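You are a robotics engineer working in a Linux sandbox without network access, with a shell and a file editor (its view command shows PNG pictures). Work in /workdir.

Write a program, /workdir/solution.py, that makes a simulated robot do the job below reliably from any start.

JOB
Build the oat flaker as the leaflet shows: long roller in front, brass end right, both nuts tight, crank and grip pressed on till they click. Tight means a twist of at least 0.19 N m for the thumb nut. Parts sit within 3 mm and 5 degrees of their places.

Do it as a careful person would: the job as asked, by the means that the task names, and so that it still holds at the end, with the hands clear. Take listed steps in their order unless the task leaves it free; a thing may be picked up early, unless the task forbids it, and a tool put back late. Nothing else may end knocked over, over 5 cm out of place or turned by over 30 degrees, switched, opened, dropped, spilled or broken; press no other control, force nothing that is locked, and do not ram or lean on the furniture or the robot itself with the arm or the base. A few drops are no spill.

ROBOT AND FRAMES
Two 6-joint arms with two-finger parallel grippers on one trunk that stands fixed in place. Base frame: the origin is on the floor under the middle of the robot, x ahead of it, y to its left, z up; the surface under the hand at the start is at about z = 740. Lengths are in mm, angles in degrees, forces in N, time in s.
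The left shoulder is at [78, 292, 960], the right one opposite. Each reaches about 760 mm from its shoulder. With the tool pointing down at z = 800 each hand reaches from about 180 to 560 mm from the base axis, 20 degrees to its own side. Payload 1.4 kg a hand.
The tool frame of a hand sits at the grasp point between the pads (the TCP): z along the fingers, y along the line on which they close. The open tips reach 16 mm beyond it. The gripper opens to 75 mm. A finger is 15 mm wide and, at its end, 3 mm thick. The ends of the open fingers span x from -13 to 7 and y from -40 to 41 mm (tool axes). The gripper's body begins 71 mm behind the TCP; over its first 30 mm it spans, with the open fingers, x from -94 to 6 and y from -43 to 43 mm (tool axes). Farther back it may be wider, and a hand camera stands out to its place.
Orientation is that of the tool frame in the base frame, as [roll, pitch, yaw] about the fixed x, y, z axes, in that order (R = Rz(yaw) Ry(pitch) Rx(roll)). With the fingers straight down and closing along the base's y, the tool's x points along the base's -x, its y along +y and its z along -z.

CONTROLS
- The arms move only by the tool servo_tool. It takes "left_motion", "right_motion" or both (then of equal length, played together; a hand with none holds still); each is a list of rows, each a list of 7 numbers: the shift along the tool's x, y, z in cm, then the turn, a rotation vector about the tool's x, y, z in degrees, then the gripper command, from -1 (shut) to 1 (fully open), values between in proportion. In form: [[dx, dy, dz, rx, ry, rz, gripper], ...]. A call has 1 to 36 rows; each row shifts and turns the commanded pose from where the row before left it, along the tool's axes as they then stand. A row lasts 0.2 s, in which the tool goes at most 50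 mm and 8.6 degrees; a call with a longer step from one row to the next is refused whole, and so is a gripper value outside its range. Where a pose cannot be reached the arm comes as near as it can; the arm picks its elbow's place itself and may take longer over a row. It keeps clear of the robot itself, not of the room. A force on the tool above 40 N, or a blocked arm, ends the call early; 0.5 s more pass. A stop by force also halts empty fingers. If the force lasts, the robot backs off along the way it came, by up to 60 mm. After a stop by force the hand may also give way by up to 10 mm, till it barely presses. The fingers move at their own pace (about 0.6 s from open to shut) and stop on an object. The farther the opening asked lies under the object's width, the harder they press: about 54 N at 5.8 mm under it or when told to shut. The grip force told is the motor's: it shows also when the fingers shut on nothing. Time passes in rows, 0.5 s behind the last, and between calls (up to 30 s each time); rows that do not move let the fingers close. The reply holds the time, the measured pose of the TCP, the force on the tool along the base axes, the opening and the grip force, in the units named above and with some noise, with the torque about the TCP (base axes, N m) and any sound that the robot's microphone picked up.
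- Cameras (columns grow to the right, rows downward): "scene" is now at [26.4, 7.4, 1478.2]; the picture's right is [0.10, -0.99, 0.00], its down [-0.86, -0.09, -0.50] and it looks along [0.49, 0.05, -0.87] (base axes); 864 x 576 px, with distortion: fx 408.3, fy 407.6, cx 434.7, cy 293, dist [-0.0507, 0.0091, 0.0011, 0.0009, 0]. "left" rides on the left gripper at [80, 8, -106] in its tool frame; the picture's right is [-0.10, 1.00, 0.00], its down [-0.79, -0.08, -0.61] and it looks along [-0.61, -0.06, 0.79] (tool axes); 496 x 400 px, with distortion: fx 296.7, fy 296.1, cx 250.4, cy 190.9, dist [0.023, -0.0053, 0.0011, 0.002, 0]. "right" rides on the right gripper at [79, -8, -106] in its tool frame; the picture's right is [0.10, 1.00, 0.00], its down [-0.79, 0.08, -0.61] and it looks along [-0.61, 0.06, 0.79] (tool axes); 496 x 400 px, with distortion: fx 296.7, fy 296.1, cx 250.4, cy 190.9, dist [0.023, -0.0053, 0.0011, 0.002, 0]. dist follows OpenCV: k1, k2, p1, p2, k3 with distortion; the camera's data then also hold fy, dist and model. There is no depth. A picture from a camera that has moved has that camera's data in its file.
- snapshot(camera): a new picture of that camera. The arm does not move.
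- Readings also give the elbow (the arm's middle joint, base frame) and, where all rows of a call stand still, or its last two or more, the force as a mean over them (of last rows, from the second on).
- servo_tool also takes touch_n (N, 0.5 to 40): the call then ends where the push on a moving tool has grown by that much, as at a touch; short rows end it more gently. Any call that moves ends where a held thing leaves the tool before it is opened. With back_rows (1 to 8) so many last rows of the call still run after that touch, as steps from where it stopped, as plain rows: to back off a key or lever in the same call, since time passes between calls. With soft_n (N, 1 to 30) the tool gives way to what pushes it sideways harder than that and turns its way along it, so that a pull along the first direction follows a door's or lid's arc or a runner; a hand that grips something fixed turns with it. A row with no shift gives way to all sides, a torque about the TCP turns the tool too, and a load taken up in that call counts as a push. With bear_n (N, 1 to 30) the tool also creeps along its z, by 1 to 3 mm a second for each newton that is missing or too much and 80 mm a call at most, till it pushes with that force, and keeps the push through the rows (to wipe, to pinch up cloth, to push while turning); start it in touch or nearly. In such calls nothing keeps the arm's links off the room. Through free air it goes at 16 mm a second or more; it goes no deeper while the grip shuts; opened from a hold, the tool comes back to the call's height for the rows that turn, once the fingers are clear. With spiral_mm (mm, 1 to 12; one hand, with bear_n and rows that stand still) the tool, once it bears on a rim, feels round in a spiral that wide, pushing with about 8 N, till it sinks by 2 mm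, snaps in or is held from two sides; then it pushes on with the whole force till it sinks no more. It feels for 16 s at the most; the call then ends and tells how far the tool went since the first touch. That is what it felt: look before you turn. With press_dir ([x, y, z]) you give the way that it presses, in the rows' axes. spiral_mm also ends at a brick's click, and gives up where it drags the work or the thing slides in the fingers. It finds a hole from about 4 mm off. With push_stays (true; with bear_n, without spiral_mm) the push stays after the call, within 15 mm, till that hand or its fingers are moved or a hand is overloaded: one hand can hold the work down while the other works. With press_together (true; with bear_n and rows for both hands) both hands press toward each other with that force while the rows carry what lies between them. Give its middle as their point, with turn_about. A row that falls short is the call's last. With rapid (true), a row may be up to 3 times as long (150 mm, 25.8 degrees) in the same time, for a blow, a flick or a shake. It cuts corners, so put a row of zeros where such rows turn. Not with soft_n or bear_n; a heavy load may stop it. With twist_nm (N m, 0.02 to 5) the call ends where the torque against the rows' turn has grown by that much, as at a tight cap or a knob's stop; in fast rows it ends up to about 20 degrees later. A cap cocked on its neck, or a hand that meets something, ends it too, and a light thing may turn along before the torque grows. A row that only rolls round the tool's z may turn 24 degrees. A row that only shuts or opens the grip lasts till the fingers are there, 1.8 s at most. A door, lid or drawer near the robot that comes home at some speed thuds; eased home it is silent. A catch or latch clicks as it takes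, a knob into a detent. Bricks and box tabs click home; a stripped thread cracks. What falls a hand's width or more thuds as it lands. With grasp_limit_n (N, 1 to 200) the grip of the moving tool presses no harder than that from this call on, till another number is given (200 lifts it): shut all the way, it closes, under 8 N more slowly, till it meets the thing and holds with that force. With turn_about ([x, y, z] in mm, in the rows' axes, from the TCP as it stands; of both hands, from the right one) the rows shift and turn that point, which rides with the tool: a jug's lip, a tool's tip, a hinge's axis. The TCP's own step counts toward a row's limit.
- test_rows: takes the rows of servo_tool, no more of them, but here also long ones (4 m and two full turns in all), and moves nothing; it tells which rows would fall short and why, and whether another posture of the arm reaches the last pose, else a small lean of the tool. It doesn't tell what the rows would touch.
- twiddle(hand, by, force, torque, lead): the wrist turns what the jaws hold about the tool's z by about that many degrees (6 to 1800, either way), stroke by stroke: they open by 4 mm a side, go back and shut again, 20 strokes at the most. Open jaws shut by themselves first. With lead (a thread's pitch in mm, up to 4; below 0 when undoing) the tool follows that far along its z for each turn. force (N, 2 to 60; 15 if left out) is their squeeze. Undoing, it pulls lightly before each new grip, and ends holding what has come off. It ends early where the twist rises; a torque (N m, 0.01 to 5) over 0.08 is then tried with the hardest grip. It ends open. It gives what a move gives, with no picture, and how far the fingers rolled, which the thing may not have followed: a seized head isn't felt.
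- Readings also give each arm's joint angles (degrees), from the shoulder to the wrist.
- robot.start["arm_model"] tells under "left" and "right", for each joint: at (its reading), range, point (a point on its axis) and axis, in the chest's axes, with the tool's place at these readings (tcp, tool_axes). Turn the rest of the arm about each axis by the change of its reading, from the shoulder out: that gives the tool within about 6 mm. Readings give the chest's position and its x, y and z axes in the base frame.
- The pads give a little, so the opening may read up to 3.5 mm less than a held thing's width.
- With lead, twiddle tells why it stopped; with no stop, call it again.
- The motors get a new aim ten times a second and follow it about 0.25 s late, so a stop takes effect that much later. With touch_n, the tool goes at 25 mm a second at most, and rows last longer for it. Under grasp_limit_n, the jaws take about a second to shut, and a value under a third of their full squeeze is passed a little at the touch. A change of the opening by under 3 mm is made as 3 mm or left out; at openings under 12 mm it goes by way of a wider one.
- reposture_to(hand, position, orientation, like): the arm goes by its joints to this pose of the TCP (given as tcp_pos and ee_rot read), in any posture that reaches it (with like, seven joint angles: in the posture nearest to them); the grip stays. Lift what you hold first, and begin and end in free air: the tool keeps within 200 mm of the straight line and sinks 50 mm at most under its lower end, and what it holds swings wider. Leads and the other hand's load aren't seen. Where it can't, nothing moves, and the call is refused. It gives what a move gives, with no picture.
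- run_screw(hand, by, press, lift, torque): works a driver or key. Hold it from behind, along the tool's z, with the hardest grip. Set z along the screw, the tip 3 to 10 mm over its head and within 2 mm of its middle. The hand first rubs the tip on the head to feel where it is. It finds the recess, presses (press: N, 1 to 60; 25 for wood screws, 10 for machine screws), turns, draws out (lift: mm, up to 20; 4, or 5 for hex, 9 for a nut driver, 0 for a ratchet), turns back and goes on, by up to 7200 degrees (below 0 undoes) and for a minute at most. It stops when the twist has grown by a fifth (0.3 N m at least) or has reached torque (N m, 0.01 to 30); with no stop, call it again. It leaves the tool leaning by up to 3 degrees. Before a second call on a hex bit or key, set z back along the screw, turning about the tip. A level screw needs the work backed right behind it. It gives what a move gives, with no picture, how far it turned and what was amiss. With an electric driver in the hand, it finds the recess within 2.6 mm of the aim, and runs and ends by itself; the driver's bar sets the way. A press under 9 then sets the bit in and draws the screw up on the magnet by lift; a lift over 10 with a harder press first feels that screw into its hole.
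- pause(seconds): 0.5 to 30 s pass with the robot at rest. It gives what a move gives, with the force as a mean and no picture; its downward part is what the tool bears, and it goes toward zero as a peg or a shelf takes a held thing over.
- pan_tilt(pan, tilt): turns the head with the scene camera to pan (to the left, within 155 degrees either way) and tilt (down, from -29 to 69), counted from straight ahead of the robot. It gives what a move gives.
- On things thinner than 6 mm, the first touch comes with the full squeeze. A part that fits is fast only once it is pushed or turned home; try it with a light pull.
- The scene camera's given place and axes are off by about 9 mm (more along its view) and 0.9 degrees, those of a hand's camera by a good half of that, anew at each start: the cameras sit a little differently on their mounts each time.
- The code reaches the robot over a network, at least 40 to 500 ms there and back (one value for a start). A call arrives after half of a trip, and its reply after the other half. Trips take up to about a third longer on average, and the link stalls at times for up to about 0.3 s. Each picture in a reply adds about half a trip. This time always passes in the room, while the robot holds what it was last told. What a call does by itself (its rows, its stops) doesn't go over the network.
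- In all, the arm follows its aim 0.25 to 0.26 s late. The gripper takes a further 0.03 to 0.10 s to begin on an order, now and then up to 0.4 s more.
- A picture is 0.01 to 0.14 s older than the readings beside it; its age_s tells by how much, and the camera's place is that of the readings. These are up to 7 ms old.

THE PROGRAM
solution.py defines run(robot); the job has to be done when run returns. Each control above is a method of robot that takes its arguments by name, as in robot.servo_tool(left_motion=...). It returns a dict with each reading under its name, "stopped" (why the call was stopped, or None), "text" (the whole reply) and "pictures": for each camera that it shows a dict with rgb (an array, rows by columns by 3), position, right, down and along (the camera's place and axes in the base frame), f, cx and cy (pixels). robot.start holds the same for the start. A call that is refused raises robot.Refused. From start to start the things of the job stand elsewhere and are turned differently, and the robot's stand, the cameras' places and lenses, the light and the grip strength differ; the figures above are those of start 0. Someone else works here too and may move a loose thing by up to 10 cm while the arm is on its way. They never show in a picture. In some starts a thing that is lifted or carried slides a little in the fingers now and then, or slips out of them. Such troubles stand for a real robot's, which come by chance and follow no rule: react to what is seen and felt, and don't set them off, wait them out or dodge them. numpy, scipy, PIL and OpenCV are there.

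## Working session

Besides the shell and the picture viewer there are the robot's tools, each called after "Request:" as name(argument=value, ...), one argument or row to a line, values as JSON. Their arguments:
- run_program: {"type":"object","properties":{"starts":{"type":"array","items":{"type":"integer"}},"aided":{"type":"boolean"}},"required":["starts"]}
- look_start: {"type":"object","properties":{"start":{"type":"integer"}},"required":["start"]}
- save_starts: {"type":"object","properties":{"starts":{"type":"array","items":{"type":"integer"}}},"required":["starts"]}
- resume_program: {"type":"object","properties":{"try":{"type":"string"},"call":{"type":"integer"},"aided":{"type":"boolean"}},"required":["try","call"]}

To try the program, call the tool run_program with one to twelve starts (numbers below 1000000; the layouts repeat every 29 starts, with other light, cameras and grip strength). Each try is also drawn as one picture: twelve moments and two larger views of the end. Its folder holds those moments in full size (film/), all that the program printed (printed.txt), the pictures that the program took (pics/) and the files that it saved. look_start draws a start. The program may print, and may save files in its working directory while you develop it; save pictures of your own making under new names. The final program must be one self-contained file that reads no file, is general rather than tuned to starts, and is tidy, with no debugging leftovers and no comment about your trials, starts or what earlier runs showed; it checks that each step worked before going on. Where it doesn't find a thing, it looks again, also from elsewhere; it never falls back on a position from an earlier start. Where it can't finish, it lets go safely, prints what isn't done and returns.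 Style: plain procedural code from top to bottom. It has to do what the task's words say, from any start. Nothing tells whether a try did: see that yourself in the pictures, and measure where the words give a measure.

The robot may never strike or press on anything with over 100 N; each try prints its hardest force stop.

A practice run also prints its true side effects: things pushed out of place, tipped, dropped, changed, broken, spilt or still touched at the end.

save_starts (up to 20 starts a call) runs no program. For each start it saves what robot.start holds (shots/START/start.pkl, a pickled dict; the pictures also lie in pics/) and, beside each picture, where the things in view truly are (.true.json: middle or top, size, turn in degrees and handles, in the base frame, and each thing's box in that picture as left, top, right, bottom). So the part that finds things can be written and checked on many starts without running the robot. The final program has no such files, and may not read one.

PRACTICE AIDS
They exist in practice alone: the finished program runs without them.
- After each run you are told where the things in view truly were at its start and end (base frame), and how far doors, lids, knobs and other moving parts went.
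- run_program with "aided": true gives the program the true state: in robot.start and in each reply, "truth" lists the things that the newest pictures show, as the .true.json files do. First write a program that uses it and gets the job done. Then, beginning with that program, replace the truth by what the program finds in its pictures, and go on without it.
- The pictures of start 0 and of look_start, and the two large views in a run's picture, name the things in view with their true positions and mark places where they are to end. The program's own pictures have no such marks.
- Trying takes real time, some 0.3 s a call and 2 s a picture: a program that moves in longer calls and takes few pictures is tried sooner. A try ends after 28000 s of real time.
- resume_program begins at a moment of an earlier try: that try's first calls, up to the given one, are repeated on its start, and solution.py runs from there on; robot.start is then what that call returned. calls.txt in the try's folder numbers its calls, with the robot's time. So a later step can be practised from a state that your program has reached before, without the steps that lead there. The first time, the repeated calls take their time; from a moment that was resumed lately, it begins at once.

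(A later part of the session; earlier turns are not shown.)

Request:
run_program(
  starts=[14,15,16,17,18,19,21,24,25,26,27,28],
)

```text
start 14: the program ran to its end; ended at 3556 s after 1393 calls; force stops 0; side effects: none; picture: runs/021_start14/film.png
truly, at the start (base frame, mm): flaker base middle [522.0, 93.0, 815.0], turned -77.0 degrees; flaker cheek middle [519.0, 265.0, 792.0], turned -83.0 degrees; bearing keeper middle [516.0, 553.0, 752.0], turned -134.0 degrees; bronze bearing middle [371.0, 185.0, 755.0], turned 78.0 degrees; bronze bearing middle [401.0, 123.0, 755.0], turned 140.0 degrees; flaker cheek middle [524.0, 316.0, 792.0], turned -80.0 degrees; bearing keeper middle [515.0, 385.0, 752.0], turned -61.0 degrees; bronze bearing middle [391.0, -79.0, 755.0], turned 117.0 degrees; bronze bearing middle [287.0, 215.0, 755.0], turned 71.0 degrees; long roller middle [343.0, 358.0, 768.0], turned -176.0 degrees; short roller middle [412.0, 375.0, 768.0], turned -176.0 degrees; flaker deck middle [557.0, -112.0, 744.0], turned -95.0 degrees; flaker hopper middle [696.0, -220.0, 784.0], turned 3.0 degrees; flaker hopper lid middle [456.0, -363.0, 757.0], turned 0.0 degrees; flake box middle [400.0, -258.0, 762.0], turned -90.0 degrees; thumb nut middle [287.0, 70.0, 748.0], turned -90.0 degrees
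truly, at the end (base frame, mm): flaker base middle [395.0, 58.0, 815.0], turned -91.0 degrees; flaker cheek middle [395.0, 103.0, 806.0], turned -91.0 degrees; bearing keeper middle [394.0, 13.0, 858.0], turned -91.0 degrees; bronze bearing middle [375.0, 13.0, 844.0], turned 89.0 degrees; flaker cheek middle [394.0, 12.0, 806.0], turned -91.0 degrees; bearing keeper middle [395.0, 102.0, 858.0], turned -91.0 degrees; bronze bearing middle [377.0, 104.0, 844.0], turned 89.0 degrees; long roller middle [376.0, 47.0, 841.0], turned 179.0 degrees; short roller middle [413.0, 57.0, 841.0], turned -1.0 degrees; flaker deck middle [395.0, 58.0, 875.0], turned -91.0 degrees; flaker hopper middle [395.0, 58.0, 915.0], turned 89.0 degrees; flaker hopper lid middle [396.0, 59.0, 969.0], turned 89.0 degrees; flake box middle [386.0, 57.0, 782.0], turned -91.0 degrees; thumb nut middle [396.0, 103.0, 887.0], turned -123.0 degrees; thumb nut middle [394.0, 13.0, 887.0], turned -23.0 degrees; crank arm middle [372.0, -40.0, 811.0], turned 178.0 degrees
skipped 14
skipped 15
done
last step done 18 calls 1393 real 6997 cpu 201 sim 3556

start 15: the program ran to its end; ended at 4386 s after 1811 calls; force stops 0; side effects: none; picture: runs/021_start15/film.png
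truly, at the start (base frame, mm): flaker base middle [559.0, 139.0, 815.0], turned -87.0 degrees; flaker cheek middle [527.0, 290.0, 792.0], turned -58.0 degrees; bearing keeper middle [624.0, 428.0, 752.0], turned -79.0 degrees; bronze bearing middle [686.0, 276.0, 755.0], turned -94.0 degrees; bronze bearing middle [370.0, 255.0, 755.0], turned -26.0 degrees; flaker cheek middle [664.0, 372.0, 792.0], turned -91.0 degrees; bearing keeper middle [672.0, 507.0, 752.0], turned 90.0 degrees; bronze bearing middle [396.0, -36.0, 755.0], turned 140.0 degrees; bronze bearing middle [441.0, 193.0, 755.0], turned 47.0 degrees; long roller middle [420.0, 443.0, 768.0], turned -174.0 degrees; short roller middle [489.0, 463.0, 768.0], turned -174.0 degrees; flaker deck middle [646.0, -34.0, 744.0], turned -92.0 degrees; flaker hopper middle [626.0, -193.0, 784.0], turned 4.0 degrees; flaker hopper lid middle [503.0, -319.0, 757.0], turned -146.0 degrees; flake box middle [496.0, -66.0, 762.0], turned -93.0 degrees; thumb nut middle [385.0, 101.0, 748.0], turned -96.0 degrees
truly, at the end (base frame, mm): flaker base middle [418.0, 105.0, 815.0], turned -87.0 degrees; flaker cheek middle [415.0, 151.0, 806.0], turned -87.0 degrees; bearing keeper middle [416.0, 150.0, 858.0], turned -87.0 degrees; bronze bearing middle [402.0, 59.0, 844.0], turned -87.0 degrees; flaker cheek middle [420.0, 60.0, 806.0], turned -87.0 degrees; bearing keeper middle [421.0, 60.0, 858.0], turned 93.0 degrees; bronze bearing middle [397.0, 150.0, 844.0], turned 93.0 degrees; long roller middle [400.0, 93.0, 841.0], turned 3.0 degrees; short roller middle [436.0, 108.0, 841.0], turned -177.0 degrees; flaker deck middle [418.0, 105.0, 875.0], turned -86.0 degrees; flaker hopper middle [418.0, 105.0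, 915.0], turned 94.0 degrees; flaker hopper lid middle [418.0, 104.0, 969.0], turned -86.0 degrees; flake box middle [410.0, 103.0, 782.0], turned -87.0 degrees; thumb nut middle [421.0, 60.0, 887.0], turned -88.0 degrees; crank arm middle [407.0, 7.0, 811.0], turned 4.0 degrees; crank grip middle [409.0, -14.0, 779.0], turned -177.0 degrees
bearing: the bearing 1 would not go in
keeper: the keeper 2 would not go in
skipped 14
skipped 15
done
last step done 18 calls 1811 real 8708 cpu 237 sim 4386

start 16: the program ran to its end; ended at 2068 s after 740 calls; force stops 0; side effects: none; picture: runs/021_start16/film.png
truly, at the start (base frame, mm): flaker base middle [564.0, 18.0, 815.0], turned -94.0 degrees; flaker cheek middle [550.0, 184.0, 792.0], turned -87.0 degrees; bearing keeper middle [655.0, 420.0, 752.0], turned 27.0 degrees; bronze bearing middle [395.0, 75.0, 755.0], turned 87.0 degrees; bronze bearing middle [391.0, 11.0, 755.0], turned -87.0 degrees; flaker cheek middle [580.0, 220.0, 792.0], turned -90.0 degrees; bearing keeper middle [572.0, 329.0, 752.0], turned 5.0 degrees; bronze bearing middle [439.0, 121.0, 755.0], turned 40.0 degrees; bronze bearing middle [362.0, 184.0, 755.0], turned 102.0 degrees; long roller middle [386.0, 302.0, 768.0], turned -178.0 degrees; short roller middle [456.0, 317.0, 768.0], turned -178.0 degrees; flaker deck middle [596.0, -169.0, 744.0], turned 6.0 degrees; flaker hopper lid middle [453.0, -341.0, 757.0], turned 115.0 degrees; flake box middle [384.0, -214.0, 762.0], turned -79.0 degrees; thumb nut middle [499.0, -155.0, 748.0], turned -74.0 degrees; thumb nut middle [343.0, -118.0, 748.0], turned -124.0 degrees
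truly, at the end (base frame, mm): flaker base middle [401.0, 39.0, 815.0], turned -89.0 degrees; flaker cheek middle [400.0, 83.0, 806.0], turned -89.0 degrees; bearing keeper middle [655.0, 420.0, 752.0], turned 27.0 degrees; bronze bearing middle [379.0, 20.0, 775.0], turned 104.0 degrees; bronze bearing middle [422.0, -5.0, 844.0], turned -88.0 degrees; flaker cheek middle [403.0, -6.0, 806.0], turned -88.0 degrees; bearing keeper middle [572.0, 329.0, 752.0], turned 5.0 degrees; bronze bearing middle [418.0, 84.0, 844.0], turned 91.0 degrees; bronze bearing middle [381.0, 83.0, 844.0], turned 91.0 degrees; long roller middle [386.0, 302.0, 768.0], turned -178.0 degrees; short roller middle [456.0, 317.0, 768.0], turned -178.0 degrees; flaker deck middle [596.0, -169.0, 744.0], turned 6.0 degrees; flaker hopper middle [709.0, -393.0, 784.0], turned 95.0 degrees; flaker hopper lid middle [453.0, -341.0, 757.0], turned 115.0 degrees; flake box middle [384.0, -214.0, 762.0], turned -79.0 degrees; thumb nut middle [499.0, -155.0, 748.0], turned -74.0 degrees
bearing: the bearing 3 would not go in
bearing: the bearing 3 is not to be seen in its place
bearing: no bearing can be held as needed
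bearing: no bearing can be held as needed
left[0][1:]):
                   ~~~~~~~^^^^^^^^^^^^^^^^^^^^^^^^^^^^^^^^^^^^^^^^^^
  File "solution.py", line 2402, in attempt
    step(robot, *details)
    ~~~~^^^^^^^^^^^^^^^^^
  File "solution.py", line 2416, in do_step
    step(robot, *details)
    ~~~~^^^^^^^^^^^^^^^^^
  File "solution.py", line 2531, in g
    if k < 9: raise RuntimeError("too many mishaps: %s" % e)
              ^^^^^^^^^^^^^^^^^^^^^^^^^^^^^^^^^^^^^^^^^^^^^^
RuntimeError: too many mishaps: no bearing can be held as needed

last step done 5 calls 740 real 3477 cpu 210 sim 2058

start 17: the program ran to its end; ended at 499 s after 188 calls; force stops 1, the hardest at 40 N; side effects: none; picture: runs/021_start17/film.png
truly, at the start (base frame, mm): flaker base middle [613.0, 113.0, 815.0], turned 12.0 degrees; flaker cheek middle [692.0, 258.0, 792.0], turned -86.0 degrees; bearing keeper middle [758.0, 366.0, 752.0], turned 94.0 degrees; bronze bearing middle [437.0, 52.0, 755.0], turned -58.0 degrees; bronze bearing middle [373.0, 218.0, 755.0], turned 160.0 degrees; flaker cheek middle [559.0, 250.0, 792.0], turned -104.0 degrees; bearing keeper middle [742.0, 492.0, 752.0], turned -25.0 degrees; bronze bearing middle [385.0, -96.0, 755.0], turned 79.0 degrees; bronze bearing middle [475.0, 188.0, 755.0], turned -87.0 degrees; long roller middle [420.0, 390.0, 768.0], turned 176.0 degrees; short roller middle [491.0, 398.0, 768.0], turned 176.0 degrees; flaker deck middle [631.0, -125.0, 744.0], turned -93.0 degrees; flaker hopper lid middle [542.0, -382.0, 757.0], turned -43.0 degrees; flake box middle [495.0, -163.0, 762.0], turned -96.0 degrees; thumb nut middle [446.0, 118.0, 748.0], turned 172.0 degrees; thumb nut middle [393.0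, -40.0, 748.0], turned 76.0 degrees
truly, at the end (base frame, mm): flaker base middle [394.0, 36.0, 814.0], turned -11.0 degrees; flaker cheek middle [692.0, 258.0, 792.0], turned -86.0 degrees; bearing keeper middle [758.0, 366.0, 752.0], turned 94.0 degrees; bronze bearing middle [445.0, 247.0, 755.0], turned -29.0 degrees; bronze bearing middle [373.0, 218.0, 755.0], turned 160.0 degrees; flaker cheek middle [559.0, 250.0, 792.0], turned -104.0 degrees; bearing keeper middle [742.0, 492.0, 752.0], turned -25.0 degrees; bronze bearing middle [385.0, -96.0, 755.0], turned 79.0 degrees; bronze bearing middle [575.0, 333.0, 755.0], turned -90.0 degrees; long roller middle [420.0, 390.0, 768.0], turned 176.0 degrees; short roller middle [491.0, 398.0, 768.0], turned 176.0 degrees; flaker deck middle [631.0, -125.0, 744.0], turned -93.0 degrees; flaker hopper middle [764.0, -306.0, 784.0], turned 145.0 degrees; flaker hopper lid middle [542.0, -382.0, 757.0], turned -43.0 degrees; flake box middle [495.0, -163.0, 762.0], turned -96.0 degrees; thumb nut middle [373.0, 272.0, 748.0], turned 129.0 degrees
base: the right hand met something
base: stopped in row 36 (left hand): the force on the tool passed its limit at 40 N (the readings are from after the stop); the commanded pose is now the measured one
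base: a pose was out of reach
base: a pose was out of reach
o_step, *left[0][1:]):
                   ~~~~~~~^^^^^^^^^^^^^^^^^^^^^^^^^^^^^^^^^^^^^^^^^^
  File "solution.py", line 2402, in attempt
    step(robot, *details)
    ~~~~^^^^^^^^^^^^^^^^^
  File "solution.py", line 2416, in do_step
    step(robot, *details)
    ~~~~^^^^^^^^^^^^^^^^^
  File "solution.py", line 2531, in g
    if k < 9: raise RuntimeError("too many mishaps: %s" % e)
              ^^^^^^^^^^^^^^^^^^^^^^^^^^^^^^^^^^^^^^^^^^^^^^
RuntimeError: too many mishaps: a pose was out of reach

last step done None calls 188 real 668 cpu 69 sim 499

start 18: the program ran to its end; ended at 5239 s after 2484 calls; force stops 0; side effects: none; picture: runs/021_start18/film.png
truly, at the start (base frame, mm): flaker base middle [561.0, 149.0, 815.0], turned -84.0 degrees; flaker cheek middle [582.0, 324.0, 792.0], turned -81.0 degrees; bearing keeper middle [384.0, 417.0, 752.0], turned -3.0 degrees; bronze bearing middle [389.0, -91.0, 755.0], turned -109.0 degrees; bronze bearing middle [394.0, 170.0, 755.0], turned -172.0 degrees; flaker cheek middle [639.0, 409.0, 792.0], turned -75.0 degrees; bearing keeper middle [745.0, 534.0, 752.0], turned 7.0 degrees; bronze bearing middle [394.0, 5.0, 755.0], turned 40.0 degrees; bronze bearing middle [416.0, 217.0, 755.0], turned 150.0 degrees; long roller middle [448.0, 461.0, 768.0], turned -179.0 degrees; short roller middle [518.0, 475.0, 768.0], turned -179.0 degrees; flaker deck middle [662.0, -63.0, 744.0], turned -98.0 degrees; flaker hopper middle [737.0, -235.0, 784.0], turned 140.0 degrees; flaker hopper lid middle [503.0, -189.0, 757.0], turned -92.0 degrees; flake box middle [499.0, -58.0, 762.0], turned -99.0 degrees; thumb nut middle [445.0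, 146.0, 748.0], turned -102.0 degrees
truly, at the end (base frame, mm): flaker base middle [409.0, 101.0, 815.0], turned -88.0 degrees; flaker cheek middle [407.0, 146.0, 806.0], turned -88.0 degrees; bearing keeper middle [408.0, 146.0, 858.0], turned -88.0 degrees; bronze bearing middle [430.0, 56.0, 844.0], turned -88.0 degrees; bronze bearing middle [389.0, 145.0, 844.0], turned -88.0 degrees; flaker cheek middle [411.0, 55.0, 806.0], turned -88.0 degrees; bearing keeper middle [600.0, 327.0, 749.0], turned -150.0 degrees; bronze bearing middle [392.0, 55.0, 844.0], turned -88.0 degrees; bronze bearing middle [426.0, 147.0, 844.0], turned 92.0 degrees; long roller middle [391.0, 89.0, 841.0], turned 2.0 degrees; short roller middle [428.0, 103.0, 841.0], turned 2.0 degrees; flaker deck middle [410.0, 100.0, 874.0], turned -88.0 degrees; flaker hopper middle [438.0, -304.0, 784.0], turned -117.0 degrees; flaker hopper lid middle [437.0, -304.0, 838.0], turned -117.0 degrees; flake box middle [401.0, 99.0, 782.0], turned -88.0 degrees; thumb nut middle [407.0, 145.0, 887.0], turned -61.0 degrees
keeper: no keeper can be held as needed
keeper: no keeper can be held as needed
keeper: no keeper can be held as needed
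keeper: no keeper can be held as needed
skipped 10
deck: the deck has to be taken another way
deck: the deck is not to be seen in its place
deck: the deck was not where it had been seen
deck: the deck was not where it had been seen
skipped 11
skipped 14
grip: the grip is not to be seen on its pin
grip: no place to look from
skipped 15
hopper: no free way for the right hand
hopper: the hopper was not where it had been seen
hopper: no free way for the right hand
hopper: the hopper was not where it had been seen
skipped 16
done
last step done 18 calls 2484 real 10024 cpu 320 sim 5239

start 19: the program ran to its end; ended at 5529 s after 2169 calls; force stops 0; side effects: none; picture: runs/021_start19/film.png
truly, at the start (base frame, mm): flaker base middle [515.0, 113.0, 815.0], turned -92.0 degrees; bearing keeper middle [725.0, 301.0, 752.0], turned -63.0 degrees; bronze bearing middle [483.0, -28.0, 755.0], turned 175.0 degrees; bronze bearing middle [370.0, 326.0, 755.0], turned 42.0 degrees; flaker cheek middle [594.0, 310.0, 792.0], turned -90.0 degrees; bearing keeper middle [700.0, 440.0, 752.0], turned 147.0 degrees; bronze bearing middle [327.0, -44.0, 755.0], turned 78.0 degrees; bronze bearing middle [617.0, 45.0, 755.0], turned -107.0 degrees; long roller middle [435.0, 411.0, 768.0], turned -180.0 degrees; short roller middle [505.0, 425.0, 768.0], turned -180.0 degrees; flaker deck middle [616.0, -57.0, 744.0], turned -91.0 degrees; flaker hopper middle [645.0, -318.0, 784.0], turned 23.0 degrees; flaker hopper lid middle [499.0, -316.0, 757.0], turned -33.0 degrees; flake box middle [395.0, -124.0, 762.0], turned -104.0 degrees; thumb nut middle [364.0, 62.0, 748.0], turned -61.0 degrees; thumb nut middle [369.0, 9.0, 748.0], turned -83.0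 degrees
truly, at the end (base frame, mm): flaker base middle [419.0, 92.0, 815.0], turned -90.0 degrees; flaker cheek middle [420.0, 138.0, 806.0], turned -90.0 degrees; bearing keeper middle [419.0, 137.0, 858.0], turned -90.0 degrees; bronze bearing middle [401.0, 138.0, 844.0], turned 90.0 degrees; flaker cheek middle [419.0, 47.0, 806.0], turned -90.0 degrees; bearing keeper middle [419.0, 48.0, 858.0], turned 90.0 degrees; bronze bearing middle [400.0, 47.0, 844.0], turned -90.0 degrees; long roller middle [401.0, 82.0, 841.0], turned 0.0 degrees; short roller middle [438.0, 92.0, 841.0], turned 0.0 degrees; flaker deck middle [420.0, 92.0, 875.0], turned -90.0 degrees; flaker hopper middle [419.0, 91.0, 915.0], turned 90.0 degrees; flaker hopper lid middle [419.0, 92.0, 969.0], turned 90.0 degrees; flake box middle [411.0, 93.0, 782.0], turned -90.0 degrees; thumb nut middle [419.0, 47.0, 887.0], turned 49.0 degrees; crank arm middle [401.0, -5.0, 811.0], turned 1.0 degrees; crank grip middle [402.0, -26.0, 779.0], turned 180.0 degrees
cheek: the cheek 2 would not go in
bearing: the left hand met something
bearing: the left hand met something
bearing: the bearing 4 would not go in
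keeper: the keeper 1 does not sit in its place
keeper: the keeper 2 would not go in
keeper: the keeper 2 would not go in
keeper: the keeper 2 does not sit in its place
crank: the crank is not to be seen on its shaft
skipped 14
skipped 15
done
last step done 18 calls 2169 real 11001 cpu 280 sim 5529

start 21: the program ran to its end; ended at 1727 s after 629 calls; force stops 0; side effects: none; picture: runs/021_start21/film.png
truly, at the start (base frame, mm): flaker base middle [514.0, 108.0, 815.0], turned -102.0 degrees; flaker cheek middle [552.0, 252.0, 792.0], turned -90.0 degrees; bearing keeper middle [490.0, 466.0, 752.0], turned -92.0 degrees; bronze bearing middle [313.0, -55.0, 755.0], turned 41.0 degrees; bronze bearing middle [256.0, 385.0, 755.0], turned 86.0 degrees; flaker cheek middle [584.0, 296.0, 792.0], turned -101.0 degrees; bearing keeper middle [555.0, 393.0, 752.0], turned -44.0 degrees; bronze bearing middle [343.0, 199.0, 755.0], turned -96.0 degrees; bronze bearing middle [493.0, 306.0, 755.0], turned 140.0 degrees; long roller middle [307.0, 361.0, 768.0], turned 179.0 degrees; short roller middle [377.0, 373.0, 768.0], turned 179.0 degrees; flaker deck middle [474.0, -131.0, 744.0], turned -85.0 degrees; flaker hopper middle [628.0, -260.0, 784.0], turned -135.0 degrees; flaker hopper lid middle [409.0, -334.0, 757.0], turned 178.0 degrees; flake box middle [325.0, -141.0, 762.0], turned 90.0 degrees; thumb nut middle [293.0, 112.0, 748.0], turned -140.0 degrees
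truly, at the end (base frame, mm): flaker base middle [394.0, 81.0, 815.0], turned -93.0 degrees; flaker cheek middle [396.0, 126.0, 806.0], turned -93.0 degrees; bearing keeper middle [490.0, 466.0, 752.0], turned -92.0 degrees; bronze bearing middle [410.0, 36.0, 844.0], turned 88.0 degrees; bronze bearing middle [377.0, 127.0, 844.0], turned 87.0 degrees; flaker cheek middle [392.0, 36.0, 806.0], turned -92.0 degrees; bearing keeper middle [555.0, 393.0, 752.0], turned -44.0 degrees; bronze bearing middle [340.0, 247.0, 751.0], turned 6.0 degrees; bronze bearing middle [414.0, 126.0, 844.0], turned 87.0 degrees; long roller middle [307.0, 361.0, 768.0], turned 179.0 degrees; short roller middle [377.0, 373.0, 768.0], turned 179.0 degrees; flaker deck middle [535.0, -342.0, 744.0], turned -90.0 degrees; flaker hopper middle [628.0, -260.0, 784.0], turned -135.0 degrees; flaker hopper lid middle [409.0, -334.0, 757.0], turned 178.0 degrees; flake box middle [325.0, -141.0, 762.0], turned 90.0 degrees; thumb nut middle [366.0, 255.0, 748.0], turned -110.0 degrees
cheek: the cheek 2 would not go in
cheek: the cheek 2 would not go in
bearing: no bearing can be held as needed
bearing: no bearing can be held as needed
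bearing: no bearing can be held as needed
bearing: no bearing can be held as needed
left[0][1:]):
                   ~~~~~~~^^^^^^^^^^^^^^^^^^^^^^^^^^^^^^^^^^^^^^^^^^
  File "solution.py", line 2402, in attempt
    step(robot, *details)
    ~~~~^^^^^^^^^^^^^^^^^
  File "solution.py", line 2416, in do_step
    step(robot, *details)
    ~~~~^^^^^^^^^^^^^^^^^
  File "solution.py", line 2531, in g
    if k < 9: raise RuntimeError("too many mishaps: %s" % e)
              ^^^^^^^^^^^^^^^^^^^^^^^^^^^^^^^^^^^^^^^^^^^^^^
RuntimeError: too many mishaps: no bearing can be held as needed

last step done 5 calls 629 real 3064 cpu 239 sim 1656

start 24: the program ran to its end; ended at 4822 s after 1992 calls; force stops 0; side effects: none; picture: runs/021_start24/film.png
truly, at the start (base frame, mm): flaker base middle [475.0, 100.0, 815.0], turned -90.0 degrees; flaker cheek middle [537.0, 233.0, 792.0], turned -97.0 degrees; bearing keeper middle [669.0, 402.0, 752.0], turned -95.0 degrees; bronze bearing middle [437.0, 242.0, 755.0], turned -73.0 degrees; bronze bearing middle [363.0, 157.0, 755.0], turned -100.0 degrees; flaker cheek middle [520.0, 310.0, 792.0], turned -79.0 degrees; bearing keeper middle [482.0, 445.0, 752.0], turned -22.0 degrees; bronze bearing middle [277.0, 22.0, 755.0], turned -122.0 degrees; bronze bearing middle [365.0, 229.0, 755.0], turned -68.0 degrees; long roller middle [321.0, 367.0, 768.0], turned 179.0 degrees; short roller middle [392.0, 379.0, 768.0], turned 179.0 degrees; flaker deck middle [542.0, -114.0, 744.0], turned -164.0 degrees; flaker hopper middle [518.0, -311.0, 784.0], turned 37.0 degrees; flaker hopper lid middle [353.0, -323.0, 757.0], turned 112.0 degrees; flake box middle [360.0, -129.0, 762.0], turned 98.0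 degrees; thumb nut middle [342.0, 85.0, 748.0], turned 51.0 degrees
truly, at the end (base frame, mm): flaker base middle [408.0, 87.0, 815.0], turned -89.0 degrees; flaker cheek middle [407.0, 132.0, 806.0], turned -89.0 degrees; bearing keeper middle [408.0, 29.0, 858.0], turned -90.0 degrees; bronze bearing middle [390.0, 41.0, 844.0], turned -89.0 degrees; flaker cheek middle [409.0, 41.0, 806.0], turned -89.0 degrees; bearing keeper middle [407.0, 132.0, 858.0], turned -89.0 degrees; bronze bearing middle [389.0, 132.0, 844.0], turned -89.0 degrees; long roller middle [389.0, 75.0, 841.0], turned 1.0 degrees; flaker deck middle [408.0, 87.0, 875.0], turned -89.0 degrees; flaker hopper middle [408.0, 87.0, 915.0], turned 91.0 degrees; flaker hopper lid middle [409.0, 87.0, 969.0], turned 91.0 degrees; flake box middle [400.0, 85.0, 782.0], turned -89.0 degrees; thumb nut middle [409.0, 42.0, 887.0], turned -118.0 degrees; thumb nut middle [407.0, 132.0, 887.0], turned -21.0 degrees; crank arm middle [391.0, -11.0, 811.0], turned 1.0 degrees; crank grip middle [392.0, -32.0, 779.0], turned 1.0 degrees
cheek: the cheek 1 would not go in
keeper: the keeper 1 would not go in
keeper: the keeper 1 would not go in
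keeper: the keeper 1 would not go in
keeper: the keeper 1 would not go in
skipped 10
nut: the nut 1 is not on its rod
nut: the nut 1 is not on its rod
nut: the nut 1 is not on its rod
nut: the nut 1 is not on its rod
skipped 14
skipped 15
done
last step done 18 calls 1992 real 9598 cpu 277 sim 4822

start 25: the program ran to its end; ended at 4172 s after 1810 calls; force stops 0; side effects: none; picture: runs/021_start25/film.png
truly, at the start (base frame, mm): flaker base middle [565.0, 113.0, 815.0], turned -74.0 degrees; flaker cheek middle [627.0, 271.0, 792.0], turned -85.0 degrees; bearing keeper middle [609.0, 519.0, 752.0], turned -40.0 degrees; bronze bearing middle [340.0, 234.0, 755.0], turned -32.0 degrees; bronze bearing middle [442.0, 229.0, 755.0], turned -81.0 degrees; flaker cheek middle [568.0, 369.0, 792.0], turned -81.0 degrees; bearing keeper middle [464.0, 549.0, 752.0], turned -52.0 degrees; bronze bearing middle [398.0, 134.0, 755.0], turned 48.0 degrees; bronze bearing middle [467.0, -36.0, 755.0], turned -161.0 degrees; long roller middle [345.0, 377.0, 768.0], turned 177.0 degrees; short roller middle [415.0, 387.0, 768.0], turned 177.0 degrees; flaker deck middle [588.0, -81.0, 744.0], turned -79.0 degrees; flaker hopper middle [606.0, -259.0, 784.0], turned -123.0 degrees; flaker hopper lid middle [449.0, -297.0, 757.0], turned -40.0 degrees; flake box middle [436.0, -148.0, 762.0], turned -100.0 degrees; thumb nut middle [428.0, 36.0, 748.0], turned -68.0 degrees
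truly, at the end (base frame, mm): flaker base middle [428.0, 99.0, 815.0], turned -84.0 degrees; flaker cheek middle [423.0, 144.0, 806.0], turned -84.0 degrees; bearing keeper middle [432.0, 54.0, 858.0], turned -83.0 degrees; bronze bearing middle [404.0, 142.0, 844.0], turned -84.0 degrees; bronze bearing middle [441.0, 146.0, 844.0], turned -84.0 degrees; flaker cheek middle [432.0, 54.0, 806.0], turned -84.0 degrees; bearing keeper middle [422.0, 144.0, 858.0], turned -84.0 degrees; bronze bearing middle [414.0, 52.0, 844.0], turned 96.0 degrees; long roller middle [410.0, 86.0, 841.0], turned 6.0 degrees; short roller middle [446.0, 101.0, 841.0], turned -174.0 degrees; flaker deck middle [428.0, 98.0, 875.0], turned -84.0 degrees; flaker hopper middle [428.0, 98.0, 915.0], turned -84.0 degrees; flaker hopper lid middle [428.0, 98.0, 969.0], turned -84.0 degrees; flake box middle [419.0, 98.0, 782.0], turned -84.0 degrees; thumb nut middle [423.0, 144.0, 887.0], turned -22.0 degrees; thumb nut middle [433.0, 54.0, 887.0], turned 128.0 degrees
short roller: the short does not sit in its place
keeper: the keeper 1 does not sit in its place
keeper: the keeper 1 would not go in
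keeper: the keeper 1 would not go in
skipped 14
skipped 15
done
last step done 18 calls 1810 real 9094 cpu 250 sim 4172

start 26: the program ran to its end; ended at 3965 s after 1697 calls; force stops 0; side effects: none; picture: runs/021_start26/film.png
truly, at the start (base frame, mm): flaker base middle [544.0, 30.0, 815.0], turned -85.0 degrees; flaker cheek middle [480.0, 163.0, 792.0], turned -103.0 degrees; bearing keeper middle [518.0, 514.0, 752.0], turned -99.0 degrees; bronze bearing middle [379.0, 189.0, 755.0], turned -175.0 degrees; bronze bearing middle [335.0, 26.0, 755.0], turned 106.0 degrees; flaker cheek middle [480.0, 256.0, 792.0], turned -100.0 degrees; bearing keeper middle [616.0, 284.0, 752.0], turned -20.0 degrees; bronze bearing middle [326.0, -149.0, 755.0], turned -80.0 degrees; bronze bearing middle [595.0, 188.0, 755.0], turned -88.0 degrees; long roller middle [356.0, 343.0, 768.0], turned -170.0 degrees; short roller middle [423.0, 367.0, 768.0], turned -170.0 degrees; flaker deck middle [583.0, -177.0, 744.0], turned -90.0 degrees; flaker hopper middle [610.0, -361.0, 784.0], turned 140.0 degrees; flaker hopper lid middle [445.0, -372.0, 757.0], turned 2.0 degrees; flake box middle [426.0, -160.0, 762.0], turned -83.0 degrees; thumb nut middle [361.0, 107.0, 748.0], turned 111.0 degrees
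truly, at the end (base frame, mm): flaker base middle [413.0, -8.0, 815.0], turned -89.0 degrees; flaker cheek middle [413.0, 37.0, 806.0], turned -90.0 degrees; bearing keeper middle [413.0, 37.0, 858.0], turned -89.0 degrees; bronze bearing middle [432.0, 37.0, 844.0], turned -89.0 degrees; flaker cheek middle [413.0, -54.0, 806.0], turned -89.0 degrees; bearing keeper middle [414.0, -53.0, 858.0], turned -89.0 degrees; bronze bearing middle [432.0, -54.0, 844.0], turned -89.0 degrees; bronze bearing middle [395.0, 37.0, 844.0], turned -90.0 degrees; long roller middle [395.0, -20.0, 841.0], turned -180.0 degrees; short roller middle [432.0, -7.0, 841.0], turned -180.0 degrees; flaker deck middle [414.0, -9.0, 875.0], turned -89.0 degrees; flaker hopper middle [414.0, -9.0, 915.0], turned 91.0 degrees; flaker hopper lid middle [414.0, -9.0, 969.0], turned 91.0 degrees; flake box middle [405.0, -8.0, 782.0], turned -89.0 degrees; thumb nut middle [399.0, -56.0, 887.0], turned -48.0 degrees; thumb nut middle [413.0, 37.0, 887.0], turned 93.0 degrees
base: stopped in row 4 (left hand): the held thing left the tool; the commanded pose is now the measured one
nut: the nut 1 would not go in
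nut: the nut 1 is not on its rod
nut: the nut 1 is not on its rod
nut: the nut 1 is not on its rod
nut: the nut 1 is not on its rod
skipped 13
skipped 14
skipped 15
done
last step done 18 calls 1697 real 7751 cpu 275 sim 3965

start 27: the program ran to its end; ended at 3982 s after 1527 calls; force stops 0; side effects: none; picture: runs/021_start27/film.png
truly, at the start (base frame, mm): flaker base middle [459.0, 164.0, 815.0], turned -98.0 degrees; flaker cheek middle [540.0, 316.0, 792.0], turned -93.0 degrees; bearing keeper middle [612.0, 450.0, 752.0], turned -96.0 degrees; bronze bearing middle [588.0, 100.0, 755.0], turned -78.0 degrees; bronze bearing middle [435.0, 323.0, 755.0], turned -114.0 degrees; flaker cheek middle [545.0, 360.0, 792.0], turned -97.0 degrees; bearing keeper middle [471.0, 407.0, 752.0], turned -88.0 degrees; bronze bearing middle [316.0, 81.0, 755.0], turned 3.0 degrees; bronze bearing middle [368.0, 531.0, 755.0], turned -175.0 degrees; long roller middle [286.0, 377.0, 768.0], turned -178.0 degrees; short roller middle [356.0, 392.0, 768.0], turned -178.0 degrees; flaker deck middle [513.0, -45.0, 744.0], turned -81.0 degrees; flaker hopper middle [607.0, -279.0, 784.0], turned -98.0 degrees; flaker hopper lid middle [469.0, -212.0, 757.0], turned -116.0 degrees; flake box middle [375.0, -87.0, 762.0], turned 91.0 degrees; thumb nut middle [289.0, 197.0, 748.0], turned 65.0 degrees
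truly, at the end (base frame, mm): flaker base middle [389.0, 115.0, 815.0], turned -92.0 degrees; flaker cheek middle [390.0, 160.0, 806.0], turned -92.0 degrees; bearing keeper middle [387.0, 69.0, 858.0], turned -92.0 degrees; bronze bearing middle [368.0, 69.0, 844.0], turned -92.0 degrees; flaker cheek middle [387.0, 69.0, 806.0], turned -92.0 degrees; bearing keeper middle [391.0, 160.0, 858.0], turned -92.0 degrees; bronze bearing middle [372.0, 161.0, 844.0], turned 88.0 degrees; long roller middle [369.0, 100.0, 841.0], turned -2.0 degrees; short roller middle [407.0, 112.0, 841.0], turned -2.0 degrees; flaker deck middle [389.0, 115.0, 875.0], turned -92.0 degrees; flaker hopper middle [389.0, 115.0, 915.0], turned -92.0 degrees; flaker hopper lid middle [388.0, 116.0, 969.0], turned -92.0 degrees; flake box middle [380.0, 113.0, 782.0], turned -92.0 degrees; thumb nut middle [387.0, 70.0, 887.0], turned 177.0 degrees; crank arm middle [322.0, -184.0, 754.0], turned -128.0 degrees; crank grip middle [363.0, -241.0, 751.0], turned -99.0 degrees
keeper: the keeper 2 would not go in
crank: no crank can be held as needed
crank: no crank can be held as needed
crank: no crank can be held as needed
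crank: no crank can be held as needed
skipped 14
grip: the crank is not to be seen on its shaft
grip: the crank is not to be seen on its shaft
grip: the crank is not to be seen on its shaft
grip: the crank is not to be seen on its shaft
skipped 15
done
last step done 18 calls 1527 real 7404 cpu 229 sim 3982

start 28: the program ran to its end; ended at 4348 s after 1859 calls; force stops 0; side effects: none; picture: runs/021_start28/film.png
truly, at the start (base frame, mm): flaker base middle [525.0, 150.0, 815.0], turned -90.0 degrees; flaker cheek middle [599.0, 326.0, 792.0], turned -100.0 degrees; bronze bearing middle [644.0, 245.0, 755.0], turned -140.0 degrees; bronze bearing middle [498.0, 537.0, 755.0], turned -7.0 degrees; flaker cheek middle [614.0, 378.0, 792.0], turned -95.0 degrees; bearing keeper middle [782.0, 445.0, 752.0], turned 66.0 degrees; bronze bearing middle [329.0, 355.0, 755.0], turned 14.0 degrees; bronze bearing middle [351.0, 222.0, 755.0], turned 15.0 degrees; long roller middle [400.0, 387.0, 768.0], turned 170.0 degrees; short roller middle [471.0, 388.0, 768.0], turned 170.0 degrees; flaker deck middle [539.0, -71.0, 744.0], turned -158.0 degrees; flaker hopper middle [712.0, -250.0, 784.0], turned 139.0 degrees; flaker hopper lid middle [476.0, -232.0, 757.0], turned 86.0 degrees; flake box middle [378.0, -100.0, 762.0], turned 103.0 degrees; thumb nut middle [378.0, 175.0, 748.0], turned 163.0 degrees; thumb nut middle [365.0, 19.0, 748.0], turned -107.0 degrees
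truly, at the end (base frame, mm): flaker base middle [403.0, 80.0, 815.0], turned -91.0 degrees; flaker cheek middle [404.0, 125.0, 806.0], turned -91.0 degrees; bearing keeper middle [404.0, 125.0, 858.0], turned -91.0 degrees; bronze bearing middle [383.0, 35.0, 844.0], turned -91.0 degrees; flaker cheek middle [402.0, 35.0, 806.0], turned -91.0 degrees; bearing keeper middle [582.0, 356.0, 749.0], turned -93.0 degrees; bronze bearing middle [385.0, 126.0, 844.0], turned 89.0 degrees; bronze bearing middle [422.0, 125.0, 844.0], turned 89.0 degrees; long roller middle [384.0, 70.0, 841.0], turned -1.0 degrees; short roller middle [421.0, 81.0, 841.0], turned 179.0 degrees; flaker deck middle [404.0, 80.0, 874.0], turned -91.0 degrees; flaker hopper middle [441.0, -125.0, 771.0], turned 166.0 degrees; flaker hopper lid middle [551.0, -130.0, 757.0], turned 176.0 degrees; flake box middle [402.0, 79.0, 782.0], turned 89.0 degrees; thumb nut middle [402.0, 35.0, 886.0], turned -92.0 degrees; thumb nut middle [404.0, 125.0, 887.0], turned -99.0 degrees
keeper: the keeper 1 would not go in
keeper: no keeper can be held as needed
keeper: no keeper can be held as needed
keeper: no keeper can be held as needed
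keeper: no keeper can be held as needed
skipped 10
deck: the deck is not to be seen in its place
deck: the deck was not where it had been seen
deck: the deck was not where it had been seen
deck: the deck was not where it had been seen
skipped 11
nut: the nut 2 was not where it had been seen
crank: the deck was not where it had been seen
crank: the deck was not where it had been seen
skipped 14
skipped 15
hopper: no place to look from
hopper: the hopper was not where it had been seen
hopper: the fingers missed the hopper
hopper: the hopper was not where it had been seen
skipped 16
lid: the lid is not to be seen in its place
lid: the lid was not where it had been seen
lid: the lid was not where it had been seen
lid: the lid was not where it had been seen
skipped 17
box: the box was not where it had been seen
box: the box does not sit in its place
box: the box does not sit in its place
box: the box does not sit in its place
skipped 18
done
last step done 13 calls 1859 real 7949 cpu 324 sim 4348
```

```bash
cd /workdir; grep -h "CALL" runs/021*/log.txt | grep -v "pan_tilt" | cut -c1-260 | sed 's/^ *[0-9]* *[0-9]* *//' | sort | uniq -c | sort -rn | head -20; grep -E "PRESS|BRACED|SWING|==== STEP 1[45]|MISHAP" runs/021_start14/log.txt | cut -c1-170 | head -70
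```

```text
      1 CALL servo_tool {} | left joints allow a turn about the tool's z of: [50.0, -190.0] stopped in row 4 (left hand): the held thing left the tool; the commanded pose is now the measured one
      1 CALL servo_tool {} | left joints allow a turn about the tool's z of: [130.0, -100.0] right joints allow a turn about the tool's z of: [160.0, -70.0] stops so far: 1, the hardest at 40 N stopped in row 36 (left hand): the force on the tool passed it
      1 CALL servo_tool {} | left hand out of reach, approached as far as the arm can: row 6 (row 6: the arm would meet the robot's body; short by 4.0 mm and 1.0 degrees) left joints allow a turn about the tool's z of: [120.0, 0.0]
      1 CALL servo_tool {} | left hand out of reach, approached as far as the arm can: row 16 (row 16: the arm would meet the robot's body; short by 18.0 mm and 3.0 degrees) left joints allow a turn about the tool's z of: [160.0, -80.0] stops so far: 1, th
      1 CALL servo_tool {} | left hand out of reach, approached as far as the arm can: row 16 (row 16: the arm would meet the robot's body; short by 16.0 mm and 2.0 degrees) left joints allow a turn about the tool's z of: [160.0, 0.0] stops so far: 1, the 
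      1 CALL servo_tool {} | left hand out of reach, approached as far as the arm can: row 16 (row 16: the arm would meet the robot's body; short by 14.0 mm and 2.0 degrees) left joints allow a turn about the tool's z of: [160.0, -80.0] stops so far: 1, th
      1 CALL servo_tool {} | left hand out of reach, approached as far as the arm can: row 13 (row 13: joint 4 at its end (1 is at the shoulder); short by 16.0 mm and 7.0 degrees) left joints allow a turn about the tool's z of: [30.0, 0.0]
 989  2589 ==== STEP 14 crank
1048  2725  SWING [ 88.7 -18.9 100.   -0.    0.1  -0.1] on long [87.2  0.3  0.1  0.1  0.4  0.4]
1064  2771  BRACED [-1.3  8.4 20.8] [ 1.  -2.1  2.1  0.5  0.2  0.1] tool [-9.6  1.1 -2.7]
1065  2772  PRESS 4 [-3.  -2.1  0.8] [ 0.2  0.5 -0.2] [-0.3 -1.8  0.1] left [-0.8  7.  21. ] False
1066  2774  PRESS 7 [-3.5 -2.2  0.9] [ 0.2  0.6 -0.1] [ 3.  -1.2 -0.5] left [-2.2  7.2 21.8] False
1067  2776  PRESS 10 [-4.6 -2.5  1. ] [ 0.3  0.6 -0.3] [ 5.8 -0.5 -1.2] left [-0.7  6.6 21.7] False
1068  2777  PRESS 13 [-5.  -2.3  1.4] [ 0.4  0.7 -0.4] [ 8.5  1.5 -1.9] left [-0.7  8.6 20.7] False
1069  2779  PRESS 16 [-5.3 -2.2  1.3] [ 0.3  0.6 -0.5] [11.1  0.1  0.5] left [-1.3  7.1 20.5] False
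1070  2781  PRESS 19 [-5.7 -2.5  1.5] [ 0.3  0.7 -0.5] [13.3 -0.6 -0.3] left [-1.1  7.9 21.6] False
1071  2782  PRESS 22 [-7.2 -2.6  1.7] [ 0.3  0.8 -0.8] [14.3 -1.9 -1.8] left [-1.6  7.6 20.1] False
1072  2784  PRESS 25 [-7.6 -2.8  1.8] [ 0.4  0.8 -0.8] [18.8 -1.2 -0.6] left [-0.8  8.3 21.6] False
1073  2785  PRESS 28 [-8.2 -3.   1.8] [ 0.4  1.  -0.9] [20.4 -0.2 -1.2] left [-1.9  8.1 19.9] False
1074  2787  PRESS 31 [-8.5 -3.4  1.8] [ 0.4  1.  -0.8] [23.5  0.2  0.8] left [-1.2  8.3 21.3] False
1075  2789  PRESS 34 [-8.7 -3.6  2. ] [ 0.4  1.  -0.8] [27.5  0.5  0.2] left [-1.9  8.8 21.6] False
1076  2791  PRESS 37 [-9.  -3.8  2.1] [ 0.4  1.  -0.8] [29.   1.5 -0.7] left [-1.5  7.1 21.6] False
1077  2792  PRESS 40 [-9.8 -3.9  2.1] [ 0.4  1.2 -1. ] [31.1  0.3 -0.6] left [-1.4  8.3 21.7] False
1085  2812  SWING [ 84.2 -19.  100.1  -2.5   0.1  -1. ] on long [83.7  0.1  0.2 -2.4  0.3 -0.6]
1100  2858  BRACED [ 0.9  7.5 21.6] [-0.  -2.   1.9  0.4  0.   0.1] tool [-9.6  1.1 -2.6]
1101  2860  PRESS 4 [0.7 0.4 2.3] [-0.4 -0.1 -0.2] [ 4.1 -0.8  1. ] left [ 0.3  7.7 21.4] False
1102  2861  PRESS 7 [0.4 0.4 2.3] [-0.3  0.1 -0.3] [ 5.8 -0.2  1.4] left [ 0.4  7.  20.4] False
1103  2863  PRESS 10 [-0.1  0.2  2.5] [-0.3  0.1 -0.3] [ 9.1  0.8 -0.1] left [ 0.3  7.1 22.2] False
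1104  2864  PRESS 13 [-0.8  0.1  2.5] [-0.2  0.2 -0.4] [11.6 -0.4 -0.3] left [ 0.5  7.5 22.4] False
1105  2866  PRESS 16 [-1.2  0.1  2.6] [-0.4  0.3 -0.6] [16.2 -0.2  1.4] left [-0.7  8.7 21.2] False
1106  2868  PRESS 19 [-1.4 -0.4  2.7] [-0.4  0.4 -0.7] [17.6  0.3 -0.9] left [ 0.   7.6 21.9] False
1107  2869  PRESS 22 [-1.9 -0.7  2.8] [-0.4  0.3 -0.7] [20.3  0.7  1.3] left [-0.6  8.1 20.8] False
1108  2871  PRESS 25 [-2.4 -0.7  2.7] [-0.4  0.5 -0.6] [23.  -1.6  0.7] left [-0.3  8.3 22.1] False
1109  2873  PRESS 28 [-2.7 -0.9  2.8] [-0.3  0.6 -0.6] [24.9 -1.5  0.7] left [ 0.1  7.9 22.4] False
1110  2874  PRESS 31 [-3.2 -1.4  2.9] [-0.3  0.6 -0.8] [26.5 -0.6 -0.1] left [ 0.5  8.3 21.4] False
1111  2876  PRESS 34 [-3.7 -1.6  2.9] [-0.2  0.7 -0.8] [30.4  0.4  0.1] left [ 0.9  8.  21.3] False
1112  2878  PRESS 37 [-4.  -1.7  3.1] [-0.5  0.6 -0.8] [33.9  1.1  0.3] left [ 0.7  7.9 21.7] False
1113  2879  PRESS 40 [-4.5 -2.   3.2] [-0.4  0.7 -0.8] [36.8  0.7  0.5] left [ 0.1  8.1 22.7] False
1121  2900  SWING [ 83.7 -19.  100.   -2.6   0.2  -0.5] on long [83.5  0.1  0.  -2.5  0.5 -0.1]
1136  2945  BRACED [-0.6  8.2 20.2] [ 0.1 -2.2  2.2  0.4  0.1  0.3] tool [-9.6  1.2 -2.7]
1137  2946  PRESS 4 [ 0.4 -0.4  0.9] [-0.1  0.1  0.2] [ 5.6 -0.6  0.8] left [-1.7  7.8 20.3] False
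1138  2948  PRESS 7 [ 0.1 -0.5  0.8] [-0.1  0.1  0. ] [ 7.4 -0.   0.1] left [-0.2  7.7 21.3] False
1139  2950  PRESS 10 [-0.2 -0.7  0.9] [ 0.   0.3 -0. ] [10.5 -0.6  0.4] left [-0.3  8.1 21.3] False
1140  2951  PRESS 13 [-0.9 -1.   1.1] [-0.1  0.3 -0.2] [12.  -0.9 -0.4] left [-0.5  8.4 20.2] False
1141  2953  PRESS 16 [-1.3 -1.   1. ] [-0.2  0.2  0. ] [15.8 -0.3  0.6] left [-0.8  7.2 20.8] False
1142  2955  PRESS 19 [-1.7 -1.4  0.9] [-0.2  0.4 -0.2] [18.  -1.8  1. ] left [-1.1  8.3 20.8] False
1143  2956  PRESS 22 [-2.1 -1.6  1. ] [-0.2  0.5 -0.3] [20.7 -1.5  0.5] left [-0.6  8.6 20.6] False
1144  2958  PRESS 25 [-2.6 -1.5  1.4] [-0.1  0.7 -0.3] [23.  -2.4  1.3] left [ 0.3  7.9 20.7] False
1145  2960  PRESS 28 [-3.  -1.8  1.5] [-0.1  0.8 -0.5] [25.8 -0.9  0. ] left [-0.6  8.9 21.4] False
1146  2961  PRESS 31 [-3.4 -2.3  1.4] [-0.3  0.8 -0.5] [29.7 -1.5  0.5] left [-0.2  7.7 20.5] False
1147  2963  PRESS 34 [-3.8 -2.6  1.5] [-0.3  0.8 -0.5] [31.3 -0.2 -0.4] left [-0.5  7.6 21.4] False
1148  2965  PRESS 37 [-4.3 -2.6  1.4] [-0.3  0.8 -0.5] [34.4 -0.   0.4] left [-1.3  7.7 20.6] False
1154  2978 MISHAP the crank did not click
1158  2987 ==== STEP 15 grip
1184  3046  SWING [ 83.8 -19.1 100.3  -3.6   0.4  -0.1] on long [83.4  0.1 -0.  -3.5  0.7  0.4]
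1200  3094  BRACED [ 0.2  5.6 22.5] [-0.2 -2.   2.1  0.3 -0.2  0.2] tool [-8.9  2.8 -3.6]
1201  3096  PRESS 4 [-0.7 -0.9  1.7] [-0.3  0.2 -0.2] [ 3.4 -0.9  1.6] left [-0.3  6.4 22.5] False
1202  3097  PRESS 7 [-1.7 -1.6  2. ] [-0.3  0.4 -0.3] [ 5.2 -0.1 -0.4] left [-0.8  6.1 21.5] False
1203  3099  PRESS 10 [-2.2 -2.7  1.8] [-0.4  0.7 -0.2] [ 8.2 -1.8  1.1] left [-0.8  7.6 22.1] False
1204  3100  PRESS 13 [-2.8 -3.5  2.2] [-0.5  0.8 -0.1] [11.1 -1.2 -0.2] left [-0.5  6.  22.3] False
1205  3102  PRESS 16 [-4.1 -5.1  2.2] [-0.7  1.1 -0.2] [13.7  0.6  1.9] left [ 0.1  7.5 22.2] False
1206  3104  PRESS 19 [-4.6 -5.4  1.6] [-0.4  1.3 -0.1] [16.  -0.7  0.6] left [ 0.   6.8 21.3] False
1207  3105  PRESS 22 [-5.  -5.2  2.2] [-0.6  1.3 -0.4] [19.  -0.8 -0.2] left [ 0.6  6.6 22.2] False
1208  3107  PRESS 25 [-5.5 -5.9  2.2] [-0.6  1.5 -0.3] [21.3 -0.6 -0.7] left [-0.1  7.  21.3] False
1209  3109  PRESS 28 [-5.9 -6.3  2.3] [-0.6  1.6 -0.4] [24.   0.3 -0.5] left [ 0.4  7.  21.6] False
1210  3110  PRESS 31 [-6.5 -7.3  2.2] [-0.6  1.8 -0.2] [25.7  0.  -0.7] left [ 0.6  7.1 21.8] False
1211  3112  PRESS 34 [-7.  -9.3  1.1] [-0.4  2.3 -0.1] [27.7 -1.1 -1.5] left [ 0.5  6.4 22.6] False
1212  3114  PRESS 37 [-7.5 -9.4  1.6] [-0.5  2.5  0.1] [29.7 -3.6 -2.1] left [-0.7  7.2 21.4] False
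1213  3115  PRESS 40 [-8.4 -9.7  1.2] [-0.6  2.6 -0. ] [34.2 -1.5 -2.5] left [ 0.6  6.6 22.1] False
1221  3135  SWING [ 83.9 -19.4 100.3  -2.3   0.1  -0.9] on long [83.7 -0.  -0.  -2.2  0.5 -0.5]
1236  3180  BRACED [-0.3  6.5 21.3] [ 0.  -2.7  2.3  0.5  0.   0.3] tool [-8.8  2.6 -3.9]
1237  3182  PRESS 4 [ 0.6  0.6 -0.1] [ 0.2 -0.3  0. ] [ 3.8 -0.7 -2.6] left [ 0.2  7.8 20.6] False
1238  3184  PRESS 7 [-0.2 -0.2  0.5] [ 0.1 -0.2 -0.1] [ 5.8 -0.1 -1.1] left [ 0.4  7.7 20.7] False
1239  3185  PRESS 10 [-0.9 -1.1  0.2] [0.2 0.1 0.1] [ 7.7 -0.3 -1.4] left [-0.5  8.  20.6] False
1240  3187  PRESS 13 [-1.7 -0.9  0.7] [ 0.1  0.2 -0.1] [11.7 -0.7  1.4] left [ 0.3  8.3 22. ] False
1241  3188  PRESS 16 [-2.1 -1.3  0.7] [ 0.1  0.3 -0.1] [13.8 -1.2 -0.9] left [-0.8  7.5 21.7] False
1242  3190  PRESS 19 [-2.5 -1.6  0.8] [ 0.1  0.5 -0.2] [16.6  0.8 -0.4] left [-0.9  7.1 20.1] False
```

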